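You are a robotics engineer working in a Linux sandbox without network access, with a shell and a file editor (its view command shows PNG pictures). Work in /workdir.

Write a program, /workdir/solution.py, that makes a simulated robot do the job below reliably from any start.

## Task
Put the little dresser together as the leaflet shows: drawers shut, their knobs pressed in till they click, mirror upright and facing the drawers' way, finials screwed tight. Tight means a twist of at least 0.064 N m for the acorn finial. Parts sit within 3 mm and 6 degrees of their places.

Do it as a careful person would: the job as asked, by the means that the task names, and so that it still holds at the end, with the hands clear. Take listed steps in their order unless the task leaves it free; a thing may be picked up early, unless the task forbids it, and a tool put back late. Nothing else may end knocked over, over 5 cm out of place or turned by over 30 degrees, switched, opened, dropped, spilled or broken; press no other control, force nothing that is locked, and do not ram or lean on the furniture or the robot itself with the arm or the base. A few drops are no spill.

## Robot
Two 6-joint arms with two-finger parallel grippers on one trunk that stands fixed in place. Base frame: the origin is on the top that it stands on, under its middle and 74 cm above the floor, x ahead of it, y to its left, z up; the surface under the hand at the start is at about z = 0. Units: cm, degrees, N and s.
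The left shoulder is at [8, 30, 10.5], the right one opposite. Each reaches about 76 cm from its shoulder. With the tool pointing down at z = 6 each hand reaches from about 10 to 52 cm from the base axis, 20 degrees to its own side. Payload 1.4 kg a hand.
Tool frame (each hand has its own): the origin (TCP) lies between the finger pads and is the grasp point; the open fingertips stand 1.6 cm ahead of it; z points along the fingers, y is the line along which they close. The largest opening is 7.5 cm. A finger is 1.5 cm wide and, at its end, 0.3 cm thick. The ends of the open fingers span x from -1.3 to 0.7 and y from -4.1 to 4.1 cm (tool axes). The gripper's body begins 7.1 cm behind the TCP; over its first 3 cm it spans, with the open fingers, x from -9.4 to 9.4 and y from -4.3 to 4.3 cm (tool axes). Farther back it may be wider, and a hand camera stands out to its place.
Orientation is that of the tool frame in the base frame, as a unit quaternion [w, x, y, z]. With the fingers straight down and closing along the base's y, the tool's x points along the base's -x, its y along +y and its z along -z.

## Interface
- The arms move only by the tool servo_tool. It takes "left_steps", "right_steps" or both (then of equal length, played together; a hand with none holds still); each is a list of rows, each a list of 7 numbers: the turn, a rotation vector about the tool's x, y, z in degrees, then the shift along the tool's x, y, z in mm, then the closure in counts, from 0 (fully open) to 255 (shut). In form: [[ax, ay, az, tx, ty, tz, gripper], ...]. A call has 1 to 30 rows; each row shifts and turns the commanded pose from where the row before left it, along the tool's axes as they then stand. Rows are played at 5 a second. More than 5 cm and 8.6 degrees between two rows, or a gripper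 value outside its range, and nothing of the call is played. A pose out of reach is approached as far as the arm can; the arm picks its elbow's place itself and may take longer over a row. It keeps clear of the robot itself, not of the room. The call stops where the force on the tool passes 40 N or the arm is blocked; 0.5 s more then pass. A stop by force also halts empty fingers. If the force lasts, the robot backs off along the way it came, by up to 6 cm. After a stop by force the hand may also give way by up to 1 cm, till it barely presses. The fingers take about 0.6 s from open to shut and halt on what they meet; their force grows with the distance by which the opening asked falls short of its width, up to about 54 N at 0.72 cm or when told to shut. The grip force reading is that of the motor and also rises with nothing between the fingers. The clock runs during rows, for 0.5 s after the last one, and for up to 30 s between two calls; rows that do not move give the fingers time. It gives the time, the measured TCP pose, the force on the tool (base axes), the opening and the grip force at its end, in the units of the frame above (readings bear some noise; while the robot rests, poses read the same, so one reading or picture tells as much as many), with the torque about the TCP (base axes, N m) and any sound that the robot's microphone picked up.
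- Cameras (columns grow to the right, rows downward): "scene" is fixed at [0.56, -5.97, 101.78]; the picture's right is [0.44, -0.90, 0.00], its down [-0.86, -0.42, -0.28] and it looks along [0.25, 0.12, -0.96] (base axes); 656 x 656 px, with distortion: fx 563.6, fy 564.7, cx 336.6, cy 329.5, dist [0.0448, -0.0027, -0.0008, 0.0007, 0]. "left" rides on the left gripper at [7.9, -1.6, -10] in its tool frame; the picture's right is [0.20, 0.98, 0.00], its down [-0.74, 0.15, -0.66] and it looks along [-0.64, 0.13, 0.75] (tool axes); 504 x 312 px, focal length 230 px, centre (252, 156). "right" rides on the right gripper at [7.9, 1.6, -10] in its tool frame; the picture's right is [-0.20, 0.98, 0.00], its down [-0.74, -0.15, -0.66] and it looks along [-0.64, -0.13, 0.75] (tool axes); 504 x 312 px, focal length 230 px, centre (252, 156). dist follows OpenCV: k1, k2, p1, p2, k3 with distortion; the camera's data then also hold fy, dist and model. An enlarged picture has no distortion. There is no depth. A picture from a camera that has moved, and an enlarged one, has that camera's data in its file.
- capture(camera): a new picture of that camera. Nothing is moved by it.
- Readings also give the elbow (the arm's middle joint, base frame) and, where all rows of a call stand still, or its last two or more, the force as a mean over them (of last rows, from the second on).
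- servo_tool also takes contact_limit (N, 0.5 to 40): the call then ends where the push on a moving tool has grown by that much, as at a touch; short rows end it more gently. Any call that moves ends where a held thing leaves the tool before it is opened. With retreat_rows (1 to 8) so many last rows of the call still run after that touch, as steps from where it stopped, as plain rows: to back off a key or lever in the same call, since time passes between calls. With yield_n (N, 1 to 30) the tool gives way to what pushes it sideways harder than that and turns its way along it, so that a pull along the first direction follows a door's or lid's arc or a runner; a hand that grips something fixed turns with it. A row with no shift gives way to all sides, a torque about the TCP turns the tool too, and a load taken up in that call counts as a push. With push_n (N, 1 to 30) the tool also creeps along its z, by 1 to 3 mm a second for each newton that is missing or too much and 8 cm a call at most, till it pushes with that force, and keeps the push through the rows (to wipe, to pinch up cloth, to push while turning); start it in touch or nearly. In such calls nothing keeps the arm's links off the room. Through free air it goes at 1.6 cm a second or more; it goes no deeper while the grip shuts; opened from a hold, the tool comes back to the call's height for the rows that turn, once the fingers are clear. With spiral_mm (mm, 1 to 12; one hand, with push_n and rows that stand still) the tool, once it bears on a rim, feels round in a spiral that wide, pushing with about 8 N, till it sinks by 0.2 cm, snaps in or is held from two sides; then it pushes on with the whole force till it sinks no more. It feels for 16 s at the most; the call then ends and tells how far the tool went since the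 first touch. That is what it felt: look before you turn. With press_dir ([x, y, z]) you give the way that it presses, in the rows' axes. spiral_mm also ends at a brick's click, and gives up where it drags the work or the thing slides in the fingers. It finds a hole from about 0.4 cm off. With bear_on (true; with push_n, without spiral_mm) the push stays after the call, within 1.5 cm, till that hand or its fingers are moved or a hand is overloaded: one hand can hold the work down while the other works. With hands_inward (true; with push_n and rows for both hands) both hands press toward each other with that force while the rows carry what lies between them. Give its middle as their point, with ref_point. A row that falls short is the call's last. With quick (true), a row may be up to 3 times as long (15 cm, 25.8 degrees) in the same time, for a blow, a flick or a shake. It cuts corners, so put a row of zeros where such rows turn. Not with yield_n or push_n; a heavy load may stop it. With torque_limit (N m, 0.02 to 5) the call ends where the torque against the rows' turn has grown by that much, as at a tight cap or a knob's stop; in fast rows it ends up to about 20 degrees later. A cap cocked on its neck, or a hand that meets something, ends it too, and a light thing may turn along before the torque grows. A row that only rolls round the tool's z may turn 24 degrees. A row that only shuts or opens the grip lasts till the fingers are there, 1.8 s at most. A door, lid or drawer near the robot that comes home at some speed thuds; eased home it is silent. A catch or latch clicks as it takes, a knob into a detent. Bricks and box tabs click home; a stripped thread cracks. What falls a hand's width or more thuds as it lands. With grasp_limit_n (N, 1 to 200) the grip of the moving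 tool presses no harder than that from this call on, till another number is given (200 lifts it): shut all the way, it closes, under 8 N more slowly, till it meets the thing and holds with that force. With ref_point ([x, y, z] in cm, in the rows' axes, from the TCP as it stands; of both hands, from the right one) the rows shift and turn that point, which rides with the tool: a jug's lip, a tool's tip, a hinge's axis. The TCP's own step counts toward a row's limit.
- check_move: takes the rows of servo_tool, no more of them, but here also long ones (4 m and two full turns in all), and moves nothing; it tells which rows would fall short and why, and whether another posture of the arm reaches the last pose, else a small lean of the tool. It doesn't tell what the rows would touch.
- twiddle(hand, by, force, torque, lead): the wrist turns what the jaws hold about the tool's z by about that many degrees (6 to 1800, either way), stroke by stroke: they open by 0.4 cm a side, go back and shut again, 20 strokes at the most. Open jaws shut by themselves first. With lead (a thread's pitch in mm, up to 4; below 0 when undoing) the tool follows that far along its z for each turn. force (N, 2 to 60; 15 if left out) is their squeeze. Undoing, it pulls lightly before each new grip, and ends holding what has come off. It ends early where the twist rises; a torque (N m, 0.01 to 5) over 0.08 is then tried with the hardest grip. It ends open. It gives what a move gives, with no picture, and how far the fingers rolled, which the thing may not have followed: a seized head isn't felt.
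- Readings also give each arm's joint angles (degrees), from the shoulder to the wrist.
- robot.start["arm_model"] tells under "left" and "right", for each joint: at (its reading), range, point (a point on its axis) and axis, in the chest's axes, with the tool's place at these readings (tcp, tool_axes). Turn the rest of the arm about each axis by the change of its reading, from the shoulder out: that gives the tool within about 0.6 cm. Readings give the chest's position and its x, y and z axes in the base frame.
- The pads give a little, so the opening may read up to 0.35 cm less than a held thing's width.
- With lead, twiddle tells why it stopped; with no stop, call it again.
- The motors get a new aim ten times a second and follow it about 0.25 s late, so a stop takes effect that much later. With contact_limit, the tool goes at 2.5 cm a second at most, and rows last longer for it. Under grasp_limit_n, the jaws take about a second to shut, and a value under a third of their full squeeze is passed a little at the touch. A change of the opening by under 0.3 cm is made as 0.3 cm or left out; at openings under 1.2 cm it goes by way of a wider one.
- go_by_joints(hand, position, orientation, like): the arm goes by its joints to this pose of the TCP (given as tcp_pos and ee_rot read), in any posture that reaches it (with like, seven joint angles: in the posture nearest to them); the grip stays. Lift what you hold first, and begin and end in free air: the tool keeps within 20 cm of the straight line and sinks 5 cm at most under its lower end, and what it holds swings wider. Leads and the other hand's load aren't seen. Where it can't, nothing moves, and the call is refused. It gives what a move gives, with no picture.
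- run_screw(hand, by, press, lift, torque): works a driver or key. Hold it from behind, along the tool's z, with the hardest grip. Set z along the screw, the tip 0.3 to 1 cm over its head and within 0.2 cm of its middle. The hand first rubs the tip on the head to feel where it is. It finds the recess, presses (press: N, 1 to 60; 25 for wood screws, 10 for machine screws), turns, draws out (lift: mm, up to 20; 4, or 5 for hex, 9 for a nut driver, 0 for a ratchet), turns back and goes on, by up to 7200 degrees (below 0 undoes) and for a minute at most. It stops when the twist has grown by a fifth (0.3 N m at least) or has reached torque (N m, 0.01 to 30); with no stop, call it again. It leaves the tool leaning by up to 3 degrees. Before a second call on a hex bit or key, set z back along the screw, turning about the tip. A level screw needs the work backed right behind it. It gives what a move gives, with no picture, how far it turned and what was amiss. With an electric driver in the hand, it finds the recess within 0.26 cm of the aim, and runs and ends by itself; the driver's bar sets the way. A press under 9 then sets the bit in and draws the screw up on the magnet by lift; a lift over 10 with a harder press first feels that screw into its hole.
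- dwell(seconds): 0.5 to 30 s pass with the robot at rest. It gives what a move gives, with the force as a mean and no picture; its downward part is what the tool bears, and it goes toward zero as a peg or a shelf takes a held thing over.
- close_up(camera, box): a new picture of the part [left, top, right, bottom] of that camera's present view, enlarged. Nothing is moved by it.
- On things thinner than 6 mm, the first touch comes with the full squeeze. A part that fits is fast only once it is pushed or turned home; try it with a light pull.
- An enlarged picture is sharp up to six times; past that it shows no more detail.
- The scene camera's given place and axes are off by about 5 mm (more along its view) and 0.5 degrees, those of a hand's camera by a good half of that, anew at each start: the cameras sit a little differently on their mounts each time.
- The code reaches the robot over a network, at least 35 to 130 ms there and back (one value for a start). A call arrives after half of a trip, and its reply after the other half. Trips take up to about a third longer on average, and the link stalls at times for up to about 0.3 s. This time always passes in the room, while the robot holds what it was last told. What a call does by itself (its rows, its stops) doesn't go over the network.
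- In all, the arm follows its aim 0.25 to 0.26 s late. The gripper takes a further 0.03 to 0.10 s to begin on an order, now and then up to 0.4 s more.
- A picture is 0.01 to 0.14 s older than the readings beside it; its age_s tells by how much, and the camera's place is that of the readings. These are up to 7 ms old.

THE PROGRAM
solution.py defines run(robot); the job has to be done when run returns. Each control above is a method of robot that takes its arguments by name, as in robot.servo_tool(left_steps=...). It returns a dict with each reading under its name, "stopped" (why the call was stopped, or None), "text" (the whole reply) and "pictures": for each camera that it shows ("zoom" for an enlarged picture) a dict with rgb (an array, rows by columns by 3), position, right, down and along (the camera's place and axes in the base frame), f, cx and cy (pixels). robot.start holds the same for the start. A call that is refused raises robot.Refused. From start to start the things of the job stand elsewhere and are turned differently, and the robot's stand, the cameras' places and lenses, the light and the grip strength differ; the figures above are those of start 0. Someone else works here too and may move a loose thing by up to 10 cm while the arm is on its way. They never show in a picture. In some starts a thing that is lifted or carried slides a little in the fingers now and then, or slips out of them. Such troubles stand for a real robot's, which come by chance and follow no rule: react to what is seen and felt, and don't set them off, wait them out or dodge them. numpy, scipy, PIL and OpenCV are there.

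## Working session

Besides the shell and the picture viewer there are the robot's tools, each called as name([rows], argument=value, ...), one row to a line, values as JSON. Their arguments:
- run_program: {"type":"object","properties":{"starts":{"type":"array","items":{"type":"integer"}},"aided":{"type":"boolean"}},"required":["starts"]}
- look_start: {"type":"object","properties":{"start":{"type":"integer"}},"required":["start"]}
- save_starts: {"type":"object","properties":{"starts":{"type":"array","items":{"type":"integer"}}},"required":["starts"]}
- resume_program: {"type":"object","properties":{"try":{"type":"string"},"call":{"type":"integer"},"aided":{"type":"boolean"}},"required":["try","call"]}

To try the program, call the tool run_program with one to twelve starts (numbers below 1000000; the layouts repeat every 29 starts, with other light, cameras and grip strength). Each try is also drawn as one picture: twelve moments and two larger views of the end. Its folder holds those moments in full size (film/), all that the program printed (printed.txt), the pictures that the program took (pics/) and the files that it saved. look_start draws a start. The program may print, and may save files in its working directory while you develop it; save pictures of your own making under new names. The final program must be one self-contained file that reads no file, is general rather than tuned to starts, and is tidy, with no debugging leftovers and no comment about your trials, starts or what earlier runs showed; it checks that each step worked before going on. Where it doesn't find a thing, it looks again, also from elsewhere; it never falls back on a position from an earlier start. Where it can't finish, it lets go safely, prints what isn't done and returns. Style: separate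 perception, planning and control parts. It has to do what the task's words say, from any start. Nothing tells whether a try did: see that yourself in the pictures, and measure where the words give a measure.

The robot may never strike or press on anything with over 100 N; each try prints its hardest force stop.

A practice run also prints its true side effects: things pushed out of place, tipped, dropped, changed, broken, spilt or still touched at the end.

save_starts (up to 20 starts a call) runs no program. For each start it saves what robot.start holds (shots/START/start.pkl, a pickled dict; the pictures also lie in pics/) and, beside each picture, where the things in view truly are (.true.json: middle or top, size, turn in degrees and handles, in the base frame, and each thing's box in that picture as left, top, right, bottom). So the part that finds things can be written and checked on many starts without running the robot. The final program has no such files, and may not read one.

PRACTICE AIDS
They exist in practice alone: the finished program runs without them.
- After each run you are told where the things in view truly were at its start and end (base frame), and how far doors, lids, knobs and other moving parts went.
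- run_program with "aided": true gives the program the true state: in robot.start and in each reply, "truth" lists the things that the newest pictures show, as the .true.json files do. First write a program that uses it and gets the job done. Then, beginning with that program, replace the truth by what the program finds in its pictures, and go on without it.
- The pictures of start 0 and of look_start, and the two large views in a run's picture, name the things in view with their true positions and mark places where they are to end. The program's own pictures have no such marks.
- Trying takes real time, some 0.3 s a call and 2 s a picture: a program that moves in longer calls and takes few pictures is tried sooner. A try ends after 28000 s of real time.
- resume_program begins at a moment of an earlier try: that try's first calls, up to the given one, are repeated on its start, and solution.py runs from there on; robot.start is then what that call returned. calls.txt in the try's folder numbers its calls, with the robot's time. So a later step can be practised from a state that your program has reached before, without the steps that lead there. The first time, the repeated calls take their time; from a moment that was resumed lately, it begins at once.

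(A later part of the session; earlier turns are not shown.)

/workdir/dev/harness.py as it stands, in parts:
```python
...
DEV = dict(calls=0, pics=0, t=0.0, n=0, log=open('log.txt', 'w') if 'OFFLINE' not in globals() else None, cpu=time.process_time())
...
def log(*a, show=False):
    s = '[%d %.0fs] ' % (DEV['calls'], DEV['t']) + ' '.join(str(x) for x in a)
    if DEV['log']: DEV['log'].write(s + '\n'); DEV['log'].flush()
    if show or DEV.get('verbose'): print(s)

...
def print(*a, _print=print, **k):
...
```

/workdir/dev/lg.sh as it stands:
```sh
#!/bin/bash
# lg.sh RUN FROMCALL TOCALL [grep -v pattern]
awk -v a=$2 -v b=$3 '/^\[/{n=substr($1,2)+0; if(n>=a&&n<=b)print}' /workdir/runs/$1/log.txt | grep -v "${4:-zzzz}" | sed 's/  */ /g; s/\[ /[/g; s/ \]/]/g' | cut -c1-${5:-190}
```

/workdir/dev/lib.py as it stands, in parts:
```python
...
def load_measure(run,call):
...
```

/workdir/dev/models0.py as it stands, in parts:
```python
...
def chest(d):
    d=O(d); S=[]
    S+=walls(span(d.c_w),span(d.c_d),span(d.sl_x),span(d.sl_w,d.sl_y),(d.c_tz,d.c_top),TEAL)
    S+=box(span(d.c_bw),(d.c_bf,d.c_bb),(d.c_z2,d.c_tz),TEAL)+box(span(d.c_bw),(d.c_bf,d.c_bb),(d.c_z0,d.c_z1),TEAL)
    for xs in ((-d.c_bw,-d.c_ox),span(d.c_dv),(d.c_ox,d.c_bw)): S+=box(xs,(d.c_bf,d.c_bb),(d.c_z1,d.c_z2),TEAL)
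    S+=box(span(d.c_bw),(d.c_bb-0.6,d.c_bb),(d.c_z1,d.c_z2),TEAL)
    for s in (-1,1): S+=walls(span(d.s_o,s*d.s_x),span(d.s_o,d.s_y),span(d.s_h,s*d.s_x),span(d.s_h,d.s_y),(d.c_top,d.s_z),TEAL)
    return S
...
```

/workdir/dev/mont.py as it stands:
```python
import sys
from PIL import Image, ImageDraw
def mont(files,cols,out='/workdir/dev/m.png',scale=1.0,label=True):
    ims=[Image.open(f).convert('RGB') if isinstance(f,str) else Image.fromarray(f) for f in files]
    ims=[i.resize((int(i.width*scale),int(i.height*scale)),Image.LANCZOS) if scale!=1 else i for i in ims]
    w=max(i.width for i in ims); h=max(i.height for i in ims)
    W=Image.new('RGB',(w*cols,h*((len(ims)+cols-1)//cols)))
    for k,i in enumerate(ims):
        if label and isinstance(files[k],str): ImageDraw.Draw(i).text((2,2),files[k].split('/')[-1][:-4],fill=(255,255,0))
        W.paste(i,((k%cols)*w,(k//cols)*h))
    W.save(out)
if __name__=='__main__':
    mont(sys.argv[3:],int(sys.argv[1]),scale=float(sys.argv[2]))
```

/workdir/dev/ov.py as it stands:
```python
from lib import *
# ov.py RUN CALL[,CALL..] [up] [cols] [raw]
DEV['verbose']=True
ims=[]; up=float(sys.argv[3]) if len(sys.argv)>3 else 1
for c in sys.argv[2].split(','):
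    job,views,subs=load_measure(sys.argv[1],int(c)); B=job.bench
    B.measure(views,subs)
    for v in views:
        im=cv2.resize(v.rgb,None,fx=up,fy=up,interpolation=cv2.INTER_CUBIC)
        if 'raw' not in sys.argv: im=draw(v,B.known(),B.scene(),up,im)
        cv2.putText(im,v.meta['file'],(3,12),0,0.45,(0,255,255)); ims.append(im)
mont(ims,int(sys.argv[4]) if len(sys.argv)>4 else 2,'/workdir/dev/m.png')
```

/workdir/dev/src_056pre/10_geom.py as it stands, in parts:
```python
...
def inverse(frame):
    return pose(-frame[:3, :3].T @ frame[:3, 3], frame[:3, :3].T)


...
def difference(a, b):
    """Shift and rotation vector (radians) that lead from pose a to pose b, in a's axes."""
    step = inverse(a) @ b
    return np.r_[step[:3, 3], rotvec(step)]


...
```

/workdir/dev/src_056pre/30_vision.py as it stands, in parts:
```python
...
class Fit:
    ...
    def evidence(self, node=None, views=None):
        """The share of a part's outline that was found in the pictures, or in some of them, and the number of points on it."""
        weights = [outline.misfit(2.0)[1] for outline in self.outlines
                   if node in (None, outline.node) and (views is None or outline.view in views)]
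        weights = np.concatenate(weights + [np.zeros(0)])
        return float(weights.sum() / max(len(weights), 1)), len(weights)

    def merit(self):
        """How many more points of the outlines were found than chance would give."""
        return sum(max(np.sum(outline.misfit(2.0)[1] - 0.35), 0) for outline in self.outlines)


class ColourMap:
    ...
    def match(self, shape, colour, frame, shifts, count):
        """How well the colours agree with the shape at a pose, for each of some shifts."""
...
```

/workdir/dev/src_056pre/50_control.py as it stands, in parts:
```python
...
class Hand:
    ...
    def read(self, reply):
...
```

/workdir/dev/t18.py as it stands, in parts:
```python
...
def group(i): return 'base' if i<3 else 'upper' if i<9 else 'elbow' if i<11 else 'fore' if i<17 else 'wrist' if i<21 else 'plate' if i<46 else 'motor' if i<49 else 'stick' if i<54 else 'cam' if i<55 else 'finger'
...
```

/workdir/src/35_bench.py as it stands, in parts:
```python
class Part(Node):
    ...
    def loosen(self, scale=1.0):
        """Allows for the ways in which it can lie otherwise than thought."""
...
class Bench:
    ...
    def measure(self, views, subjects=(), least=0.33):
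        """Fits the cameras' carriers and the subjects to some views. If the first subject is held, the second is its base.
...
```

View /workdir/dev/m.png

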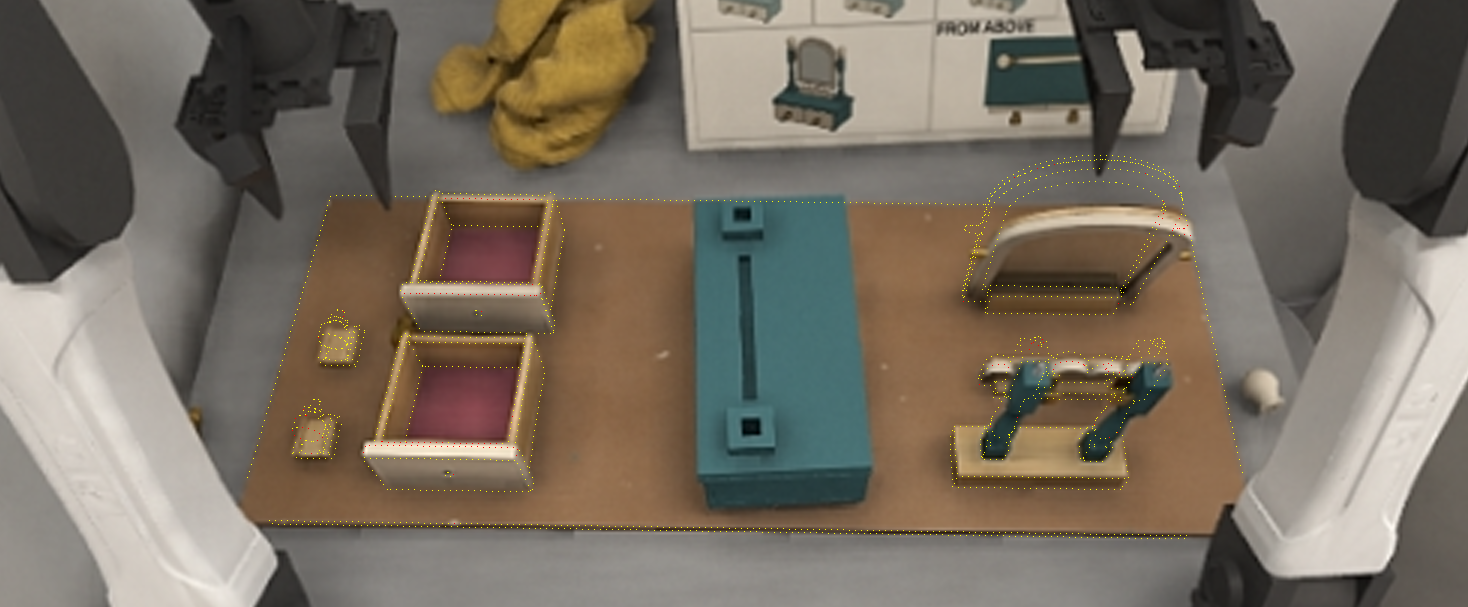

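```bash
cd /workdir; dev/lg.sh 055_start208 590 830 'glide\|gap\|press\|near limit\|measure' 150 | head -70; echo; dev/lg.sh 055_start217 225 262 'gap\|measure' 170
```

```text
[591 897s] check knob in 0.80 tip 0.80 aside [-0.07 0. -0.05] turn [0.2 -0.1 0.2]
[592 901s] REPLY ['heard: snap'] None ['heard']
[597 902s] check knob in 0.88 tip 0.88 aside [-0.02 0. -0.06] turn [0.5 -1.2 0.1]
[602 908s] check knob in 0.88 tip 0.88 aside [-0. -0. -0.01] turn [0.2 -0.3 -0.]
[604 911s] == rail
[605 915s] travel right to [32.23 -23.12 13.01] q [14. 9. 3. -12. 0. -0.] left [-0.56 -0.38 0.16 0.09 0.41 0.74] cpu 0.1
[606 915s] take rail right z [-0. -0.26 -0.97] x [0.02 0.97 -0.26] depth 0.7 score 6.56
[609 924s] travel right to [31.47 -23.25 7.02] q [14. 1. 24. -21. -14. -106.] left [-0.25 -0.34 -0.47 0.26 -0.64 0.06] cpu 0.1
[613 924s] review che 0.58/303 rai 0.58/191 pos 0.58/303 pos 0.47/370 mir 0.52/581 fin 0.61/53 fin 0.68/65 [] cpu 0.9
[623 945s] travel right to [36.56 -2.99 13.33] q [42. 29. -24. -14. 11. 47.] left [0.07 0.45 -0.56 0.36 0.55 -0.08] cpu 0.2
[627 961s] travel left to [30.55 6.48 11.29] q [-26. 2. 23. -45. -25. 58.] left [0.17 1.07 -1.41 1.34 -0.84 -0.08] cpu 0.6
[635 967s] check rail in -2.23 tip -2.26 aside [1.39 0.14 0.] turn [-0.2 -0.2 0.1]
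[639 973s] check rail in -0.99 tip -0.62 aside [-0.19 0.28 0.] turn [11.2 2.8 -0.4]
[646 988s] check rail in -0.36 tip -0.61 aside [0.47 -0.81 0.] turn [-0.6 -2.3 -1.6]
[653 996s] check rail in -1.05 tip -0.65 aside [-0.3 0.23 0.] turn [11. 3.1 -0.1]
[660 1010s] check rail in -0.12 tip -0.16 aside [0.39 -0.24 0.] turn [0.2 -0.4 -0.6]
[665 1017s] check rail in -0.97 tip -0.59 aside [-0.35 0.29 0.] turn [10.9 2.9 0.]
[672 1031s] check rail in -0.27 tip -0.43 aside [0.17 -0.39 0.] turn [-0.4 -1.5 -1.5]
[678 1038s] check rail in -1.08 tip -0.67 aside [-0.23 0.19 0.] turn [10.8 3.2 -0.1]
[685 1053s] check rail in -0.32 tip -0.49 aside [0.07 -0.21 0.] turn [-0.1 -1.7 -1.2]
[690 1059s] check rail in -1.04 tip -0.66 aside [-0.25 0.17 0.] turn [10.9 3. -0.2]
[697 1073s] check rail in -0.30 tip -0.46 aside [0.04 -0.43 0.] turn [-0.2 -1.6 -0.7]
[702 1079s] check rail in -1.02 tip -0.62 aside [-0.33 0.31 0.] turn [10.5 3.1 -0.1]
[709 1094s] check rail in -0.01 tip 0.08 aside [0.31 -0.06 0.] turn [0.7 0.8 -0.1]
[716 1102s] check rail in -1.20 tip -0.76 aside [-0.6 0.28 0.] turn [10.8 3.5 0.2]
[719 1104s] check rail in -0.82 tip -0.41 aside [-0.39 0.24 0.] turn [10.9 3.2 0.]
[726 1118s] check rail in -0.01 tip 0.08 aside [0.15 -0.07 0.] turn [0.4 0.8 -0.1]
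[733 1126s] check rail in -1.11 tip -0.69 aside [-0.4 0.27 0.] turn [10.8 3.3 -0.1]
[740 1141s] check rail in -0.02 tip 0.04 aside [0.29 -0.06 0.] turn [0.3 0.6 -0.1]
[745 1147s] check rail in -0.94 tip -0.55 aside [-0.4 0.36 0.] turn [10.6 3. -0.]
[752 1162s] check rail in -0.26 tip -0.42 aside [0.35 -0.54 0.] turn [-0.8 -1.4 -1.2]
[754 1165s] TROUBLE rail: the rail would not go in < put_tenon hook_in
[759 1166s] check rail in -0.43 tip -0.57 aside [0.23 -0.49 0.] turn [-0.8 -1.3 -1.2]
[768 1171s] review che 0.55/275 pos 0.64/280 pos 0.63/194 mir 0.74/489 fin 0.85/34 fin 0.85/35 [] cpu 1.1
[771 1177s] travel left to [32.78 5.67 11.91] q [-31. 18. -1. -26. -18. 30.] left [0. 0.28 0.25 0.02 0.39 -0.12] cpu 0.0
[779 1184s] check rail in -2.08 tip -2.07 aside [-0.25 -0.12 0.] turn [0.1 0.1 0.7]
[782 1188s] check rail in -1.04 tip -0.61 aside [-0.09 0.37 0.] turn [11.2 3.4 -0.2]
[785 1190s] check rail in -1.02 tip -0.61 aside [-0.27 0.18 0.] turn [11.3 3.2 -0.3]
[792 1204s] check rail in -0.21 tip -0.31 aside [0.27 -0.61 0.] turn [-0.7 -0.9 -0.8]
[798 1212s] check rail in -0.99 tip -0.58 aside [-0.4 0.18 0.] turn [10.8 3.3 0.]
[805 1226s] check rail in -0.25 tip -0.39 aside [0.09 -0.33 0.] turn [-0.8 -1.3 -0.8]
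[811 1233s] check rail in -1.01 tip -0.60 aside [-0.41 0.29 0.] turn [11. 3.2 0.]
[818 1248s] check rail in -0.36 tip -0.61 aside [0.09 -0.84 0.] turn [-1.6 -2.3 -0.7]
[825 1256s] check rail in -1.17 tip -0.76 aside [-0.36 0.29 0.] turn [11. 3.2 -0.1]

[225 348s] glide left want [1.75 0.81 3.94 -5.13 -1.7 -2.4] left [0.44 0.26 0.1 -0.62 -0.56 -0.26] err [0.14 0.11 -0.01]
[227 350s] glide left want [0.47 2.05 3.81 -5.96 -0.35 -0.2] left [-0.12 -0.21 0.08 -0.26 0.05 0.26] err [0.08 -0.02 0.08]
[229 353s] glide left want [-0. -1.48 -2.92 4.4 0. 0.] left [-0.15 0.6 -0.54 0.42 0.04 -0.03] err [0.06 -0.03 0.02]
[230 355s] glide left want [-0.15 -0.57 -4. 5.05 0.04 -0.03] left [-0.06 0.77 -0.77 0.46 0.03 -0.03] err [0.12 0.04 0.1]
[233 368s] travel left to [23.15 0.52 5.68] q [-72. 7. 26. -48. 37. 66.] left [-1.06 -0.12 0.33 -0.29 1.11 0.68] cpu 2.4
[235 373s] travel right to [38.16 -3.09 11.05] q [32. 22. -7. -37. 18. -10.] left [-0.13 -0.98 0.51 -1.06 -0.39 1.27] cpu 0.0
[237 376s] glide right want [-0.24 -0.67 4.57 -5.63 -0.31 1.25] left [0.15 1.98 0.14 -1.05 -0.92 0.88] err [0.42 0.02 -1.46]
[238 378s] press right [-0. -0. -6.] () moved [-0.05 0.06 -0.02] turned [1.4 -0.2 -0.1]
[238 378s] TROUBLE knob 1: the fingers find no hold on the chest < put_knob hold_chest brace
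[242 383s] glide right want [-0. -0.09 -4.42 4.51 0. 0.] left [0.08 -0.12 -0.86 0.99 0.02 0.02] err [-0.1 0.02 0.45]
[248 383s] review che 0.83/464 kno 0.00/0 rai 0.81/223 pos 0.75/182 pos 0.76/323 mir 0.71/1103 fin 0.89/43 fin 0.87/48 [] cpu 1.1
[249 389s] travel right to [27.69 -29.87 19.26] q [0. -28. 22. -24. 0. 0.] left [-0. -0.06 -0.15 0.4 -0.37 0.46] cpu 0.1
[250 391s] glide left want [-0.89 -0.39 -0.02 0.08 1.03 0.56] left [0. -0.33 0.07 -0.1 0.03 -0.07] err [0.02 -0.02 0.16]
[252 397s] travel right to [37.79 -0.36 12.08] q [34. 35. -28. -8. 10. -95.] left [0.09 0.93 -0.5 -0.06 0.39 -0.35] cpu 0.1
[254 400s] glide right want [0.23 0.48 4.86 -4.81 0.39 -0.36] left [0.2 -0. 0.29 -0.36 -0.02 0.03] err [-0.08 0.12 -0.13]
[255 402s] press right [-0. -0. -6.] () moved [0.04 -0.05 -0.04] turned [-0.2 -0.1 -0.2]
[256 404s] press right [-0. -0. -22.] () moved [0.1 0.03 0.12] turned [-0.1 0.1 -0.2]
[260 404s] check knob in -1.88 tip -1.88 aside [0.03 0. -0.22] turn [-0.2 0.6 0.2]
[261 407s] glide left want [2.45 0.08 -0.18 -2.28 -0.29 -3.39] left [0.21 0.11 -0.27 -0.33 0.1 -0.61] err [0.22 -0.13 0.11]
[262 408s] glide left want [0.21 0.11 -0.27 -0.33 0.1 -0.61] left [0.11 0.1 -0.28 0.68 0.05 0.11] err [0.03 0.15 0.03]
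```

```bash
cd /workdir; dev/lg.sh 055_start208 620 675 'gap' 200 | head -60; dev/lg.sh 055_start208 826 900 'glide\|gap\|press\|near limit\|measure' 150 | head -20;  dev/lg.sh 055_start217 234 238 'gap' 170; cd dev; python3 ov.py 055_start208 639 646 709
```

```text
[620 933s] glide right want [-0.02 -0.51 -3.04 3.65 -0.01 0.03] left [-0.03 0.52 -0.44 0.02 -0.02 -0.04] err [0.19 0.02 -0.03]
[623 945s] travel right to [36.56 -2.99 13.33] q [42. 29. -24. -14. 11. 47.] left [0.07 0.45 -0.56 0.36 0.55 -0.08] cpu 0.2
[627 961s] travel left to [30.55 6.48 11.29] q [-26. 2. 23. -45. -25. 58.] left [0.17 1.07 -1.41 1.34 -0.84 -0.08] cpu 0.6
[628 961s] measure 1 chest ev 0.59/139 mv 0.14/0.3 hands 0.30/0.5 0.00/0.0 cpu 0.1
[629 963s] glide left want [0.34 1.32 2.83 -2.78 -0.69 0.14] left [-0. 0.49 -0.03 0.45 0.16 -0.1] err [-0.11 0.1 -0.31]
[630 965s] press left [-0. -0. -6.] () moved [0.05 0.02 0.03] turned [-0.5 -0.9 -0.1]
[631 967s] press left [-0. -0. -16.] () moved [-0.06 -0.01 0.06] turned [-0.5 -0.8 -0.1]
[635 967s] measure 4 rail ev 0.77/747 mv 0.58/0.9 chest ev 0.68/452 mv 0.59/0.1 hands 0.43/0.6 0.44/0.4 cpu 0.9
[635 967s] check rail in -2.23 tip -2.26 aside [1.39 0.14 0.] turn [-0.2 -0.2 0.1]
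[636 972s] glide right want [4.35 -9.77 18.49 -19.59 -6.12 -2.89] left [0.38 -0.72 0.34 -0.37 -0.81 -0.29] err [-0.05 0.02 0.36]
[637 973s] glide right want [0.38 -0.72 0.34 -0.37 -0.81 -0.29] left [-0.17 -0.19 0.14 0.04 0.24 0.34] err [0. -0.1 0.05]
[639 973s] measure 2 rail ev 0.78/432 mv 0.26/0.4 chest ev 0.67/226 mv 0.02/0.0 hands 0.08/0.0 0.27/0.2 cpu 0.5
[639 973s] check rail in -0.99 tip -0.62 aside [-0.19 0.28 0.] turn [11.2 2.8 -0.4]
[640 976s] glide right want [-0.07 0.04 1.96 -2.11 0.55 0.35] left [-0.29 0.49 0.01 -0.45 0.27 0.16] err [0.23 0.04 -0.3]
[641 978s] press right [-0. 0. -2.] () moved [0.09 -0.1 -0.06] turned [-0.2 -0.1 -0.1]
[642 981s] press right [-2. -2. -2.] () moved [-0.23 -0.27 -0.16] turned [0.1 -0.5 0.4]
[643 984s] press right [-1.4 -1.4 -5.] (0.2, 14) moved [-0.35 -0.19 0.01] turned [-0.1 -0.1 -0.]
[644 988s] press right [-1.4 -1.4 -5.] (0.1, 14) moved [-0.6 -0.1 0.38] turned [0.9 0.8 -1.4]
[646 988s] measure 2 rail ev 0.76/425 mv 0.20/3.2 chest ev 0.66/169 mv 0.08/0.1 hands 0.06/0.1 0.09/0.2 cpu 0.3
[646 988s] check rail in -0.36 tip -0.61 aside [0.47 -0.81 0.] turn [-0.6 -2.3 -1.6]
[648 990s] glide right want [0. -0.01 0.22 -0.21 -0. -0.] left [0. -0.01 0.13 -0.23 -0. 0.] err [0.03 0.03 -0.05]
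[649 994s] glide right want [1.94 -10.6 15.25 -16.72 -3.99 1.19] left [-0.11 0.2 -0.05 -0.14 0.09 0.21] err [0.11 0.02 -0.09]
[650 995s] glide right want [-0.11 0.2 -0.05 -0.14 0.09 0.21] left [0.09 0. -0.05 0.07 0.19 -0.01] err [-0.09 0.08 0.02]
[651 996s] glide right want [0.09 0. -0.05 0.07 0.19 -0.01] left [0.09 0.1 -0.05 0.07 -0.11 -0.01] err [-0.03 0.02 -0.05]
[653 996s] measure 2 rail ev 0.79/427 mv 0.04/0.2 chest ev 0.66/239 mv 0.06/0.1 hands 0.04/0.1 0.03/0.0 cpu 0.3
[653 996s] check rail in -1.05 tip -0.65 aside [-0.3 0.23 0.] turn [11. 3.1 -0.1]
[654 999s] glide right want [-0.03 0.13 1.99 -2.13 0.1 0.13] left [-0.13 -0.01 0.77 -0.67 -0. 0.13] err [0.03 -0.11 -0.34]
[655 1001s] press right [-0. 0. -2.] () moved [0.01 0. -0.05] turned [0.1 -0. 0.]
[656 1003s] press right [-1.5 -1.5 -2.] () moved [-0.27 -0.35 -0.06] turned [0.7 -0.7 0.4]
[657 1007s] press right [-1.1 -1.1 -5.] (0.2, 14) moved [-0.07 -0.25 -0.3] turned [-0.2 -0.6 0.2]
[658 1010s] press right [-1.1 -1.1 -5.] (0.1, 14) moved [-0.31 -0.15 0.36] turned [0.8 -0.1 -0.7]
[660 1010s] measure 2 rail ev 0.77/412 mv 0.13/1.3 chest ev 0.66/152 mv 0.09/0.1 hands 0.03/0.1 0.04/0.1 cpu 0.3
[660 1010s] check rail in -0.12 tip -0.16 aside [0.39 -0.24 0.] turn [0.2 -0.4 -0.6]
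[662 1013s] glide right want [-0. 0.05 -0.87 0.82 0. 0.] left [-0. 0.1 0.67 -0.47 0. 0.01] err [-0.05 -0.04 -0.37]
[663 1017s] glide right want [2.8 -9.41 14.5 -15.25 -5.23 -0.48] left [-0.16 -0.23 0.25 -0.03 0.22 0.16] err [-0.03 -0.1 0.02]
[665 1017s] measure 2 rail ev 0.78/417 mv 0.11/0.2 chest ev 0.66/241 mv 0.02/0.0 hands 0.02/0.0 0.10/0.1 cpu 0.3
[665 1017s] check rail in -0.97 tip -0.59 aside [-0.35 0.29 0.] turn [10.9 2.9 0.]
[666 1019s] glide right want [-0.07 -0.24 2.32 -2.33 0.18 0.] left [-0.08 0.42 0.11 -0.27 -0.13 -0.11] err [0.1 -0.02 -0.31]
[667 1021s] press right [-0. -0. -2.] () moved [-0. 0.07 0.01] turned [0.3 -0.2 0.2]
[668 1024s] press right [-2.5 -2.5 -2.] () moved [-0.09 -0.54 -0.34] turned [0.3 -0.6 0.2]
[669 1028s] press right [-1.8 -1.7 -5.] (0.2, 14) moved [-0.1 0.07 -0.01] turned [0.4 -0.8 0.5]
[670 1031s] press right [-1.8 -1.7 -5.] (0.1, 14) moved [-0.58 -0.05 0.37] turned [1.8 0.6 -1.4]
[672 1031s] measure 2 rail ev 0.75/442 mv 0.14/3.3 chest ev 0.67/152 mv 0.02/0.2 hands 0.02/0.0 0.08/0.2 cpu 0.3
[672 1031s] check rail in -0.27 tip -0.43 aside [0.17 -0.39 0.] turn [-0.4 -1.5 -1.5]
[674 1034s] glide right want [-0. 0.01 -0.21 0.19 0. 0.] left [-0.11 0.02 0.27 -0.3 0. 0.01] err [0.06 -0.04 -0.13]
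[675 1037s] glide right want [1.96 -10.39 15.14 -16.02 -4.16 1.22] left [0.1 -0.1 0.25 -0.12 0.2 -0.14] err [-0.14 0.05 -0.06]
[832 1271s] check rail in 0.49 tip 0.21 aside [0.05 -0.02 0.] turn [0.4 -2.7 -0.1]
[835 1275s] check rail in 0.83 tip 0.84 aside [0.07 0.01 -0.] turn [-0.1 0. -0.3]
[840 1279s] check rail in 0.81 tip 0.82 aside [0.01 -0.02 0.] turn [0.1 0.1 -0.]
[842 1283s] == post 1
[842 1283s] take post right z [0. 0.6 -0.8] x [-0.02 -0.8 -0.6] depth 0.3 score 6.74
[844 1288s] travel right to [24.68 -20.25 17.86] q [10. -19. 20. -8. 37. 77.] left [0.04 -0.32 0.06 -0.17 -0.1 0.4] cpu 0.1
[848 1288s] review che 0.68/408 pos 0.43/262 pos 0.46/305 mir 0.48/742 fin 0.86/36 fin 0.87/35 [] cpu 0.7
[858 1302s] travel left to [27.19 30.11 19.43] q [0. -28. 22. -24. 0. 0.] left [-0.05 0.96 -0.38 -0.28 -0.19 0.37] cpu 0.0
[859 1307s] travel right to [36.49 5.25 22.19] q [43. 29. -42. -18. 27. 37.] left [0.14 -0.43 -0.47 -0.2 0.05 -0.39] cpu 0.1
[862 1316s] travel left to [29.9 2.43 11.06] q [-63. 6. 17. -45. 21. -48.] left [0.08 -1.09 0.49 -0.16 0.13 -0.07] cpu 0.4
[870 1322s] check post in -1.64 tip -1.61 aside [-0.26 0.36 0.] turn [-0.1 3.1 -1.2]
[874 1329s] check post in -0.73 tip -0.58 aside [-0.22 0.29 0.] turn [6.8 7.2 -0.2]
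[881 1343s] check post in 1.95 tip 1.94 aside [0.04 -0.05 0.] turn [-0.2 -1. -0.1]
[884 1347s] check post in 1.96 tip 1.96 aside [-0. -0.03 0.] turn [0.2 -0.1 -0.1]
[889 1352s] check post in 1.98 tip 1.97 aside [0. -0. -0.] turn [-0.1 0. 0.3]
[891 1356s] == post 2
[891 1356s] take post right z [0.11 0.62 -0.77] x [-0.06 0.78 0.62] depth 0.3 score 6.71
[894 1366s] travel right to [22.41 -27.84 16.48] q [-37. -18. 34. -3. 34. -45.] left [0.84 1.08 -0.65 0.09 0.1 -1.4] cpu 0.1
[898 1366s] review che 0.60/358 pos 0.60/124 mir 0.49/854 fin 0.37/54 fin 0.00/0 MISSING ['finial'] cpu 0.7
[899 1371s] travel right to [18.54 -28.95 6.51] q [-14. -10. 42. -18. 7. -28.] left [0.33 -0.8 -0.2 0.01 -0.25 0.38] cpu 0.1
[235 373s] travel right to [38.16 -3.09 11.05] q [32. 22. -7. -37. 18. -10.] left [-0.13 -0.98 0.51 -1.06 -0.39 1.27] cpu 0.0
[236 373s] measure 1 chest ev 0.84/202 mv 0.02/0.0 hands 0.00/0.0 0.11/0.2 cpu 0.1
[237 376s] glide right want [-0.24 -0.67 4.57 -5.63 -0.31 1.25] left [0.15 1.98 0.14 -1.05 -0.92 0.88] err [0.42 0.02 -1.46]
[238 378s] press right [-0. -0. -6.] () moved [-0.05 0.06 -0.02] turned [1.4 -0.2 -0.1]
[238 378s] TROUBLE knob 1: the fingers find no hold on the chest < put_knob hold_chest brace
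[0 0s]   measure 2 rail ev 0.78/432 mv 0.26/0.4 chest ev 0.67/226 mv 0.02/0.0 hands 0.08/0.0 0.27/0.2 cpu 0.6Traceback (most recent call last):
  File "/workdir/dev/ov.py", line 9, in <module>
    im=cv2.resize(v.rgb,None,fx=up,fy=up,interpolation=cv2.INTER_CUBIC)
cv2.error: OpenCV(4.12.0) /io/opencv/modules/core/src/alloc.cpp:73: error: (-4:Insufficient memory) Failed to allocate 196866319104 bytes in function 'OutOfMemoryError'
```

View /workdir/dev/m.png

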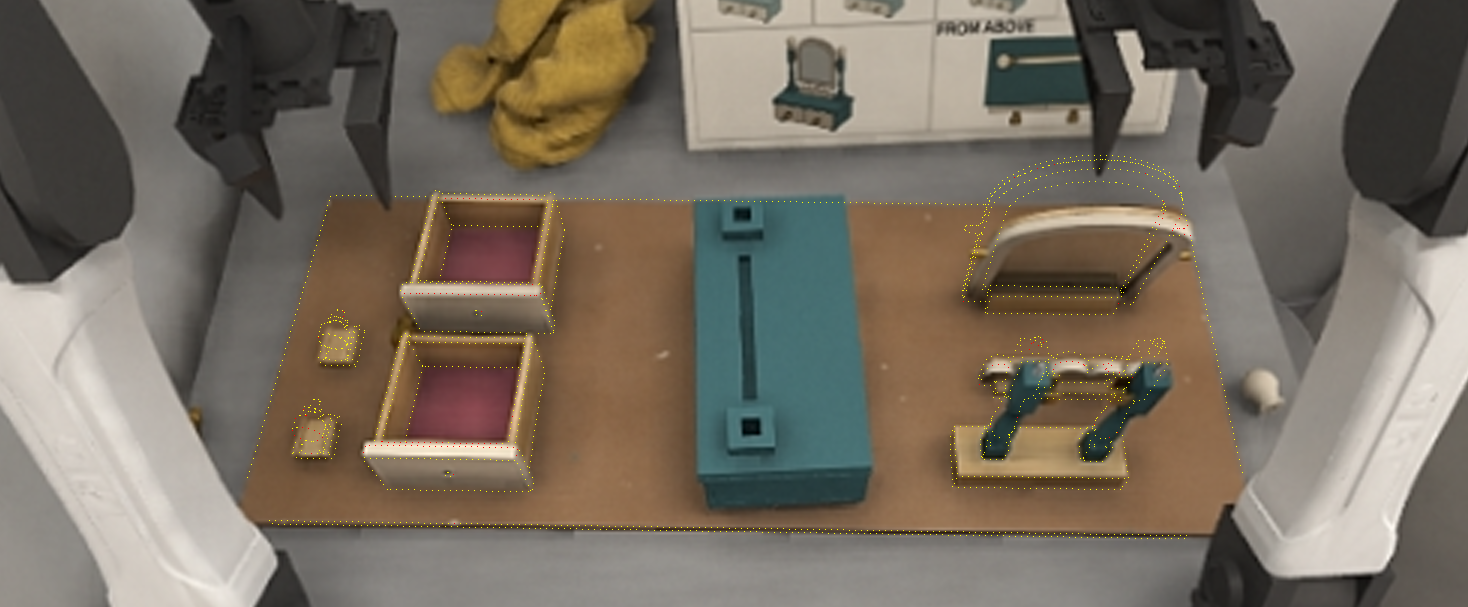

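```bash
cd /workdir/dev; cat ov.py; python3 ov.py 055_start208 639,646,709
```

```text
from lib import *
# ov.py RUN CALL[,CALL..] [up] [cols] [raw]
DEV['verbose']=True
ims=[]; up=float(sys.argv[3]) if len(sys.argv)>3 else 1
for c in sys.argv[2].split(','):
    job,views,subs=load_measure(sys.argv[1],int(c)); B=job.bench
    B.measure(views,subs)
    for v in views:
        im=cv2.resize(v.rgb,None,fx=up,fy=up,interpolation=cv2.INTER_CUBIC)
        if 'raw' not in sys.argv: im=draw(v,B.known(),B.scene(),up,im)
        cv2.putText(im,v.meta['file'],(3,12),0,0.45,(0,255,255)); ims.append(im)
mont(ims,int(sys.argv[4]) if len(sys.argv)>4 else 2,'/workdir/dev/m.png')
[0 0s]   measure 2 rail ev 0.78/432 mv 0.26/0.4 chest ev 0.67/226 mv 0.02/0.0 hands 0.08/0.0 0.27/0.2 cpu 0.6
[0 0s]   measure 2 rail ev 0.76/425 mv 0.20/3.2 chest ev 0.66/169 mv 0.08/0.1 hands 0.06/0.1 0.09/0.2 cpu 0.4
[0 0s]   measure 2 rail ev 0.79/378 mv 0.07/0.4 chest ev 0.65/185 mv 0.05/0.2 hands 0.01/0.0 0.04/0.1 cpu 0.4
```

View /workdir/dev/m.png

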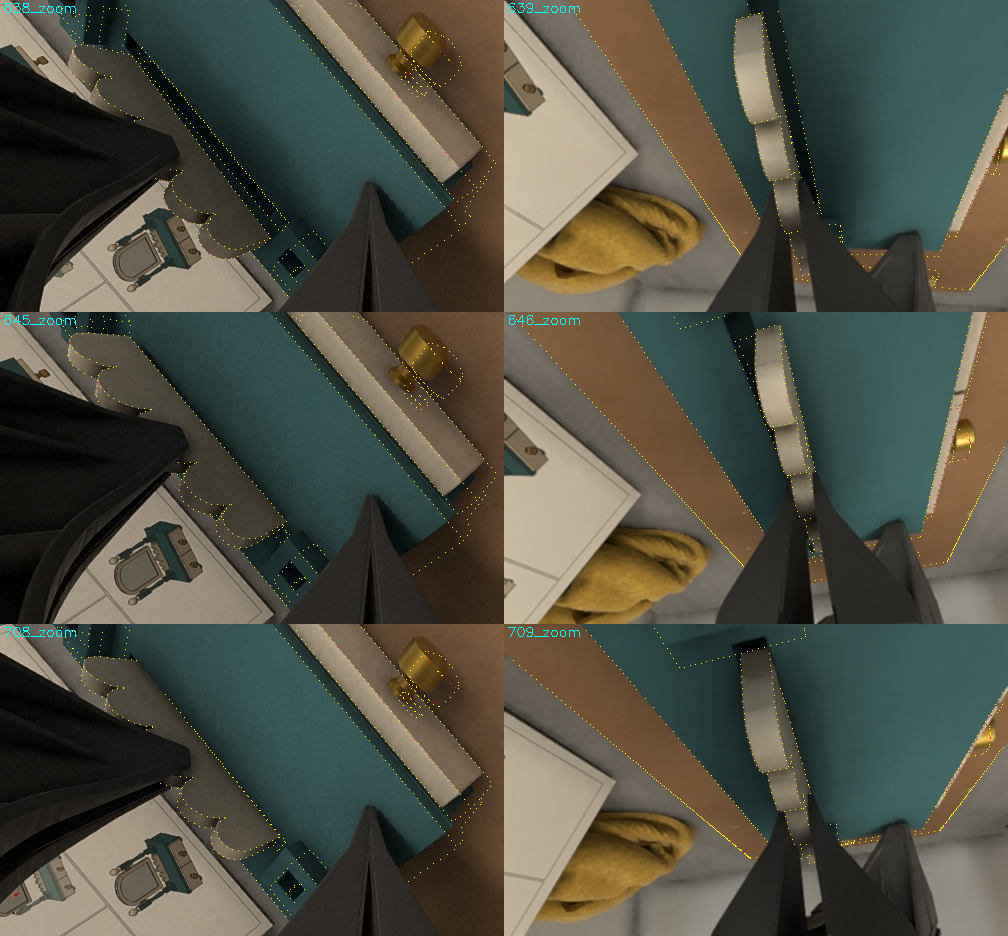

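```bash
cd /workdir/dev; cat > t70.py <<'E'
from lib import *
DEV['verbose']=False
for c in sys.argv[2].split(','):
  for d in (1,2,3,4,6):
    job,views,subs=load_measure(sys.argv[1],int(c)); B=job.bench
    b=B.chest.pose; r=inverse(B.chest.pose)@subs[0].pose
    for p in subs: p.loosen(d if p is B.chest else 1)
    B.measure(views,subs); f=DEV['fit']
    print(c,d,'chest moved',difference(b,B.chest.pose)[:3],'part rel',difference(r,inverse(B.chest.pose)@subs[0].pose)[:3],'ev %.2f/%d'%f.evidence(B.chest),'%.2f/%d'%f.evidence(subs[0]),'merit %.0f'%f.merit())
E
python3 t70.py 055_start208 635,759,779
```

```text
635 1 chest moved [-0.58  0.1  -0.  ] part rel [ 1.14 -0.12  0.09] ev 0.68/452 0.77/747 merit 616
635 2 chest moved [-0.73  0.09 -0.  ] part rel [ 1.24 -0.12  0.07] ev 0.69/455 0.77/748 merit 621
635 3 chest moved [ 0.43  0.09 -0.  ] part rel [ 0.03 -0.12  0.05] ev 0.88/485 0.77/747 merit 720
635 4 chest moved [-0.77  0.09 -0.  ] part rel [ 1.26 -0.12  0.06] ev 0.69/455 0.77/746 merit 617
635 6 chest moved [ 0.44  0.09 -0.  ] part rel [ 0.03 -0.11  0.05] ev 0.88/485 0.77/746 merit 721
759 1 chest moved [ 0.07  0.02 -0.  ] part rel [-0.07  0.01 -0.02] ev 0.87/349 0.76/735 merit 621
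759 2 chest moved [ 0.07  0.02 -0.  ] part rel [-0.07  0.01 -0.02] ev 0.87/343 0.77/735 merit 619
759 3 chest moved [ 0.07  0.02 -0.  ] part rel [-0.07  0.01 -0.02] ev 0.87/348 0.77/733 merit 621
759 4 chest moved [ 0.07  0.02 -0.  ] part rel [-0.08  0.01 -0.02] ev 0.87/344 0.76/735 merit 621
759 6 chest moved [ 0.07  0.02 -0.  ] part rel [-0.08  0.01 -0.02] ev 0.87/346 0.76/733 merit 621
779 1 chest moved [-0.05  0.02 -0.  ] part rel [ 0.03 -0.16 -0.05] ev 0.84/448 0.76/856 merit 701
779 2 chest moved [-0.05  0.02 -0.  ] part rel [ 0.03 -0.16 -0.05] ev 0.83/444 0.76/856 merit 700
779 3 chest moved [-0.05  0.02 -0.  ] part rel [ 0.03 -0.16 -0.05] ev 0.83/450 0.76/856 merit 700
779 4 chest moved [-0.05  0.02 -0.  ] part rel [ 0.03 -0.16 -0.05] ev 0.83/448 0.76/856 merit 700
779 6 chest moved [-0.05  0.02 -0.  ] part rel [ 0.03 -0.16 -0.05] ev 0.83/444 0.76/857 merit 699
```

```bash
cd /workdir; cat > dev/st_att.py <<'E'
import re,glob,sys,numpy as np
for f in sorted(sum((glob.glob('/workdir/runs/%s_start*/log.txt'%a) for a in sys.argv[1:]),[])):
    L=open(f).read().split('\n'); step=None; n={}; calls={}; last=0
    for l in L:
        m=re.match(r'\[(\d+) \S+ == (.*)',l)
        if m:
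            if step: calls[step]=int(m.group(1))-last
            step=m.group(2); n[step]=0; last=int(m.group(1))
        if step and ' press ' in l and (('(0.2, 14)' in l and step[:4] in('rail','post','mirr')) or ('(0.1, 14)' in l and step[:4] in ('draw','knob','fini'))): n[step]+=1
    print(f[14:-8],' '.join('%s%s %d'%(k[:3],k[-1] if k[-1] in '12' else '',v) for k,v in n.items() if k[:4] in('rail','post','knob','fini') or k in('mirror','drawer 1','drawer 2')))
E
python3 dev/st_att.py 050 052 054 055
```

```text
050_start17 dra1 1 dra2 1 kno1 1 kno2 1 rai 1 pos1 1 pos2 1 mir 1 fin1 0 fin2 1
050_start2 dra1 2 dra2 1 kno1 3 kno2 1 rai 1 pos1 1 pos2 1 mir 1 fin1 1 fin2 1
050_start20 dra1 1 dra2 1 kno1 1 kno2 1 rai 1 pos1 1 pos2 1 mir 1 fin1 1 fin2 2
050_start21 dra1 1 dra2 1 kno1 1 kno2 1 rai 1 pos1 1 pos2 1 mir 2 fin1 1 fin2 0
050_start22 
050_start23 dra1 1 dra2 1 kno1 1 kno2 1 rai 1 pos1 1 pos2 1 mir 1 fin1 7 fin2 1
050_start24 
050_start25 dra1 3 dra2 1 kno1 1 kno2 1 rai 1 pos1 1 pos2 1 mir 2 fin1 3 fin2 1
050_start26 dra1 1 dra2 1 kno1 2 kno2 2 rai 1 pos1 1 pos2 1 mir 3 fin1 1 fin2 4
050_start27 dra1 1 dra2 1 kno1 1 kno2 1 rai 1 pos1 1 pos2 1 mir 1 fin1 11 fin2 2
050_start28 dra1 1 dra2 1 kno1 1 kno2 1 rai 1 pos1 1 pos2 1 mir 1 fin1 1 fin2 7
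050_start9 dra1 1 dra2 1 kno1 2 kno2 1 rai 1 pos1 1 pos2 1 mir 1 fin1 1 fin2 7
055_start203 dra1 1 dra2 1 kno1 1 kno2 1 rai 1 pos1 1 pos2 1 mir 1 fin1 0 fin2 1
055_start204 dra1 1 dra2 1 kno1 5 kno2 1 rai 1 pos1 1 pos2 1 mir 1 fin1 1 fin2 1
055_start205 dra1 1 dra2 1 kno1 4 kno2 1 rai 1 pos1 1 pos2 1 mir 1 fin1 2 fin2 2
055_start207 dra1 1 dra2 2 kno1 1 kno2 1 rai 1 pos1 1 pos2 1 mir 10 fin1 1 fin2 1
055_start208 dra1 1 dra2 1 kno1 2 kno2 1 rai 13 pos1 1 pos2 1 mir 1 fin1 1 fin2 1
055_start209 dra1 1 dra2 1 kno1 1 kno2 1 rai 1 pos1 1 pos2 1 mir 11 fin1 0 fin2 1
055_start217 dra1 1 dra2 1 kno1 1 kno2 1 rai 1 pos1 1 pos2 1 mir 1 fin1 1 fin2 1
055_start223 dra1 2 dra2 1 kno1 1 kno2 1 rai 1 pos1 1 pos2 1 mir 1 fin1 1 fin2 1
055_start226 dra1 2 dra2 1 kno1 1 kno2 1 rai 1 pos1 1 pos2 1 mir 4 fin1 1 fin2 1
055_start228 dra1 1 dra2 1 kno1 2 kno2 1 rai 1 pos1 1 pos2 1 mir 1 fin1 0 fin2 0
055_start229 dra1 1 dra2 1 kno1 1 kno2 1 rai 1 pos1 1 pos2 1 mir 2 fin1 1 fin2 1
055_start230 dra1 1 dra2 1 kno1 1 kno2 1 rai 1 pos1 1 pos2 1 mir 1 fin1 1 fin2 9
```

```bash
cd /workdir; dev/lg.sh 055_start208 783 833 'gap\|glide' 170; for r in 055_start203 055_start204 055_start205 055_start217 055_start230; do awk '/== rail/{f=1} /== post 1/{f=0} f' runs/$r/log.txt | grep -E "press right|check" | sed 's/  */ /g' | cut -c1-140 | head -8 | tail -6; done; sed -n '/def pick_corner/,/^    def [a-z_]*(/p' src/45_planner.py
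```

```text
[785 1190s] measure 2 rail ev 0.80/530 mv 0.10/0.2 chest ev 0.76/212 mv 0.01/0.1 hands 0.01/0.0 0.07/0.2 cpu 0.4
[785 1190s] check rail in -1.02 tip -0.61 aside [-0.27 0.18 0.] turn [11.3 3.2 -0.3]
[787 1194s] press right [-0. -0. -2.] () moved [-0.01 0.02 -0.] turned [-0.2 0. -0.4]
[788 1197s] press right [-2.1 -1.9 -2.] () moved [-0.18 -0.21 -0.09] turned [0.3 -0.7 0.2]
[789 1201s] press right [-1.5 -1.3 -5.] (0.2, 14) moved [-0.29 -0.07 0.03] turned [0.1 -0.5 0.3]
[790 1204s] press right [-1.5 -1.3 -5.] (0.1, 14) moved [-0.54 -0.02 0.21] turned [1.6 0.6 -0.9]
[792 1204s] measure 2 rail ev 0.79/522 mv 0.13/2.5 chest ev 0.80/141 mv 0.09/0.0 hands 0.05/0.1 0.08/0.2 cpu 0.4
[792 1204s] check rail in -0.21 tip -0.31 aside [0.27 -0.61 0.] turn [-0.7 -0.9 -0.8]
[798 1212s] measure 2 rail ev 0.81/535 mv 0.05/0.2 chest ev 0.77/218 mv 0.03/0.0 hands 0.05/0.1 0.04/0.1 cpu 0.4
[798 1212s] check rail in -0.99 tip -0.58 aside [-0.4 0.18 0.] turn [10.8 3.3 0.]
[800 1216s] press right [-0. -0. -2.] () moved [0.03 -0.05 -0.01] turned [0.2 0.2 -0.]
[801 1219s] press right [-1.6 -1.4 -2.] () moved [-0.16 -0.39 -0.3] turned [0.3 -0.6 0.3]
[802 1222s] press right [-1.1 -1. -5.] (0.2, 14) moved [-0.13 0.05 0.09] turned [0.3 -0.6 0.3]
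[803 1226s] press right [-1.1 -1. -5.] (0.1, 14) moved [-0.38 -0. 0.23] turned [1.8 0.8 -0.7]
[805 1226s] measure 2 rail ev 0.77/519 mv 0.16/3.0 chest ev 0.79/136 mv 0.05/0.0 hands 0.04/0.1 0.08/0.2 cpu 0.4
[805 1226s] check rail in -0.25 tip -0.39 aside [0.09 -0.33 0.] turn [-0.8 -1.3 -0.8]
[811 1233s] measure 2 rail ev 0.79/542 mv 0.08/0.2 chest ev 0.72/234 mv 0.03/0.0 hands 0.01/0.0 0.08/0.1 cpu 0.4
[811 1233s] check rail in -1.01 tip -0.60 aside [-0.41 0.29 0.] turn [11. 3.2 0.]
[813 1238s] press right [-0. -0. -2.] () moved [0.1 -0.1 -0.] turned [-0.3 -0.1 -0.4]
[814 1240s] press right [-2.6 -2.4 -2.] () moved [-0.12 -0.36 -0.26] turned [-0.2 -0.9 0.]
[815 1244s] press right [-1.8 -1.7 -5.] (0.2, 14) moved [-1.01 -0.08 -0.04] turned [0.3 1.2 -1.]
[816 1248s] press right [-1.8 -1.7 -5.] (0.1, 14) moved [-0.14 0.02 0.35] turned [1.1 1.7 -1.]
[818 1248s] measure 2 rail ev 0.80/489 mv 0.22/3.4 chest ev 0.74/161 mv 0.01/0.0 hands 0.01/0.0 0.08/0.2 cpu 0.4
[818 1248s] check rail in -0.36 tip -0.61 aside [0.09 -0.84 0.] turn [-1.6 -2.3 -0.7]
[825 1256s] measure 2 rail ev 0.81/473 mv 0.15/0.3 chest ev 0.72/244 mv 0.02/0.0 hands 0.01/0.0 0.11/0.2 cpu 0.4
[825 1256s] check rail in -1.17 tip -0.76 aside [-0.36 0.29 0.] turn [11. 3.2 -0.1]
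[827 1261s] press right [-0. -0. -2.] () moved [-0.03 -0.02 -0.06] turned [-0.1 0.1 0.1]
[828 1264s] press right [-2.1 -1.9 -2.] () moved [-0.11 -0.23 -0.27] turned [0.4 -0.9 0.6]
[829 1267s] press right [-1.5 -1.3 -5.] (0.2, 14) moved [0.02 -0.02 -0.26] turned [0.2 -0.7 0.3]
[830 1271s] press right [-1.5 -1.3 -5.] (0.1, 14) moved [-0.17 0.01 0.06] turned [0.9 -0.2 -0.]
[832 1271s] measure 2 rail ev 0.77/309 mv 0.19/3.6 chest ev 0.78/189 mv 0.03/0.1 hands 0.01/0.0 0.09/0.1 cpu 0.3
[832 1271s] check rail in 0.49 tip 0.21 aside [0.05 -0.02 0.] turn [0.4 -2.7 -0.1]
[833 1275s] press right [-0. -0. -5.] (0.15, 12) moved [0. -0.02 -0.35] turned [0.1 0.3 -0.1]
[376 560s] check rail in -1.19 tip -0.75 aside [-0.37 0.14 -0. ] turn [11. 3.5 0.1]
[378 564s] press right [ 0. 0. -2.] () moved [-0. -0.07 -0.03] turned [ 0.3 -0.1 0.1]
[379 567s] press right [-2. -2. -2.] () moved [-0.19 -0.27 -0.05] turned [ 0.8 -0.4 0. ]
[380 571s] press right [-1.4 -1.4 -5. ] (0.2, 14) moved [-0. -0.04 -0.24] turned [ 0.5 -0.5 0.4]
[381 574s] press right [-1.4 -1.4 -5. ] (0.1, 14) moved [-0.13 -0.03 -0.3 ] turned [ 0.2 -0.2 -0.2]
[383 574s] check rail in 0.76 tip 0.74 aside [ 0.05 -0.04 0. ] turn [ 0.5 -0.2 -0.1]
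[582 853s] check rail in -1.06 tip -0.65 aside [-0.3 0.34 -0. ] turn [10.9 3.2 -0.1]
[584 858s] press right [ 0. 0. -2.] () moved [-0.02 -0.03 -0.06] turned [ 0. -0.2 -0.3]
[585 861s] press right [-2.4 -1.5 -2. ] () moved [-0.33 -0.25 -0.17] turned [ 0.5 -0.4 -0.1]
[586 864s] press right [-1.7 -1.1 -5. ] (0.2, 14) moved [-0.03 0.04 -0.12] turned [ 0.5 -0.5 0.3]
[587 868s] press right [-1.7 -1.1 -5. ] (0.1, 14) moved [ 0.09 -0.19 -0.57] turned [-0.3 -0.8 -0.2]
[589 868s] check rail in 0.81 tip 0.82 aside [ 0.06 -0.04 -0. ] turn [1.1 0.1 0.1]
[344 527s] press right [ 0. 0. -2.] () moved [-0. 0.01 -0.02] turned [-0.2 0.4 -0.3]
[345 530s] press right [-2. -2. -2.] () moved [-0.09 -0.04 -0.02] turned [ 0.8 -0.3 -0. ]
[346 534s] press right [-1.4 -1.4 -5. ] (0.2, 14) moved [ 0. 0.06 -0.24] turned [ 0.8 -0.5 0.4]
[347 537s] press right [-1.4 -1.4 -5. ] (0.1, 14) moved [-0.15 -0.05 -0.37] turned [ 0.3 -0.2 0.1]
[349 537s] check rail in 0.77 tip 0.76 aside [ 0.05 -0.05 -0. ] turn [ 0.4 -0.2 0. ]
[350 541s] press right [ 0. 0. -5.] (0.15, 12) moved [ 0.18 -0.16 -0.07] turned [-0.1 0. -0.3]
[416 621s] check rail in -1.02 tip -0.62 aside [-0.27 0.2 -0. ] turn [10.9 3.1 0.1]
[418 626s] press right [ 0. 0. -2.] () moved [ 0.01 -0.1 -0.13] turned [ 0.1 -0.2 0. ]
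[419 628s] press right [-2. -2. -2.] () moved [-0.28 -0.41 -0.16] turned [ 0.5 -0.5 -0.1]
[420 632s] press right [-1.4 -1.4 -5. ] (0.2, 14) moved [-0.06 0.13 -0.1 ] turned [ 0.5 -0.6 0.2]
[421 636s] press right [-1.4 -1.4 -5. ] (0.1, 14) moved [ 0.02 -0.05 -0.35] turned [-0. -0.4 -0.1]
[423 636s] check rail in 0.81 tip 0.78 aside [ 0.05 -0.03 0. ] turn [ 0.6 -0.3 0. ]
[378 581s] check rail in -1.21 tip -0.79 aside [-0.44 0.21 0. ] turn [11.2 3.3 0.1]
[380 586s] press right [ 0. 0. -2.] () moved [-0.03 0.03 0.04] turned [ 0.2 -0.1 0. ]
[381 588s] press right [-2. -2. -2.] () moved [-0.33 -0.24 -0.08] turned [ 0.7 -0.5 0.3]
[382 592s] press right [-1.4 -1.4 -5. ] (0.2, 14) moved [-0. 0.08 -0.27] turned [ 0.7 -0.6 0.5]
[383 596s] press right [-1.4 -1.4 -5. ] (0.1, 14) moved [-0.06 -0.11 -0.46] turned [ 0.6 -0.1 0.2]
[385 596s] check rail in 0.79 tip 0.79 aside [ 0.03 -0.06 -0. ] turn [0.5 0. 0.1]
    def pick_corner(self, hand, seat):
        """Lets that corner of a held part lead which suits the arm best."""
        def ease(lean):
            seat.lean = lean
            tool = seat.tool(seat.depth + 0.6, 1, 1)
            return hand.slack(tool) + 5 * min(room.clearance(hand.kinematics.solve(tool))[0], 1)

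        room = self.room(hand, alone=True)
        seat.lean = max([seat.lean * (a, b, 1) for a in (1, -1) for b in (1, -1)], key=ease)

    def go_on(self, hand, ends, liking=None, setting_down=False):
```

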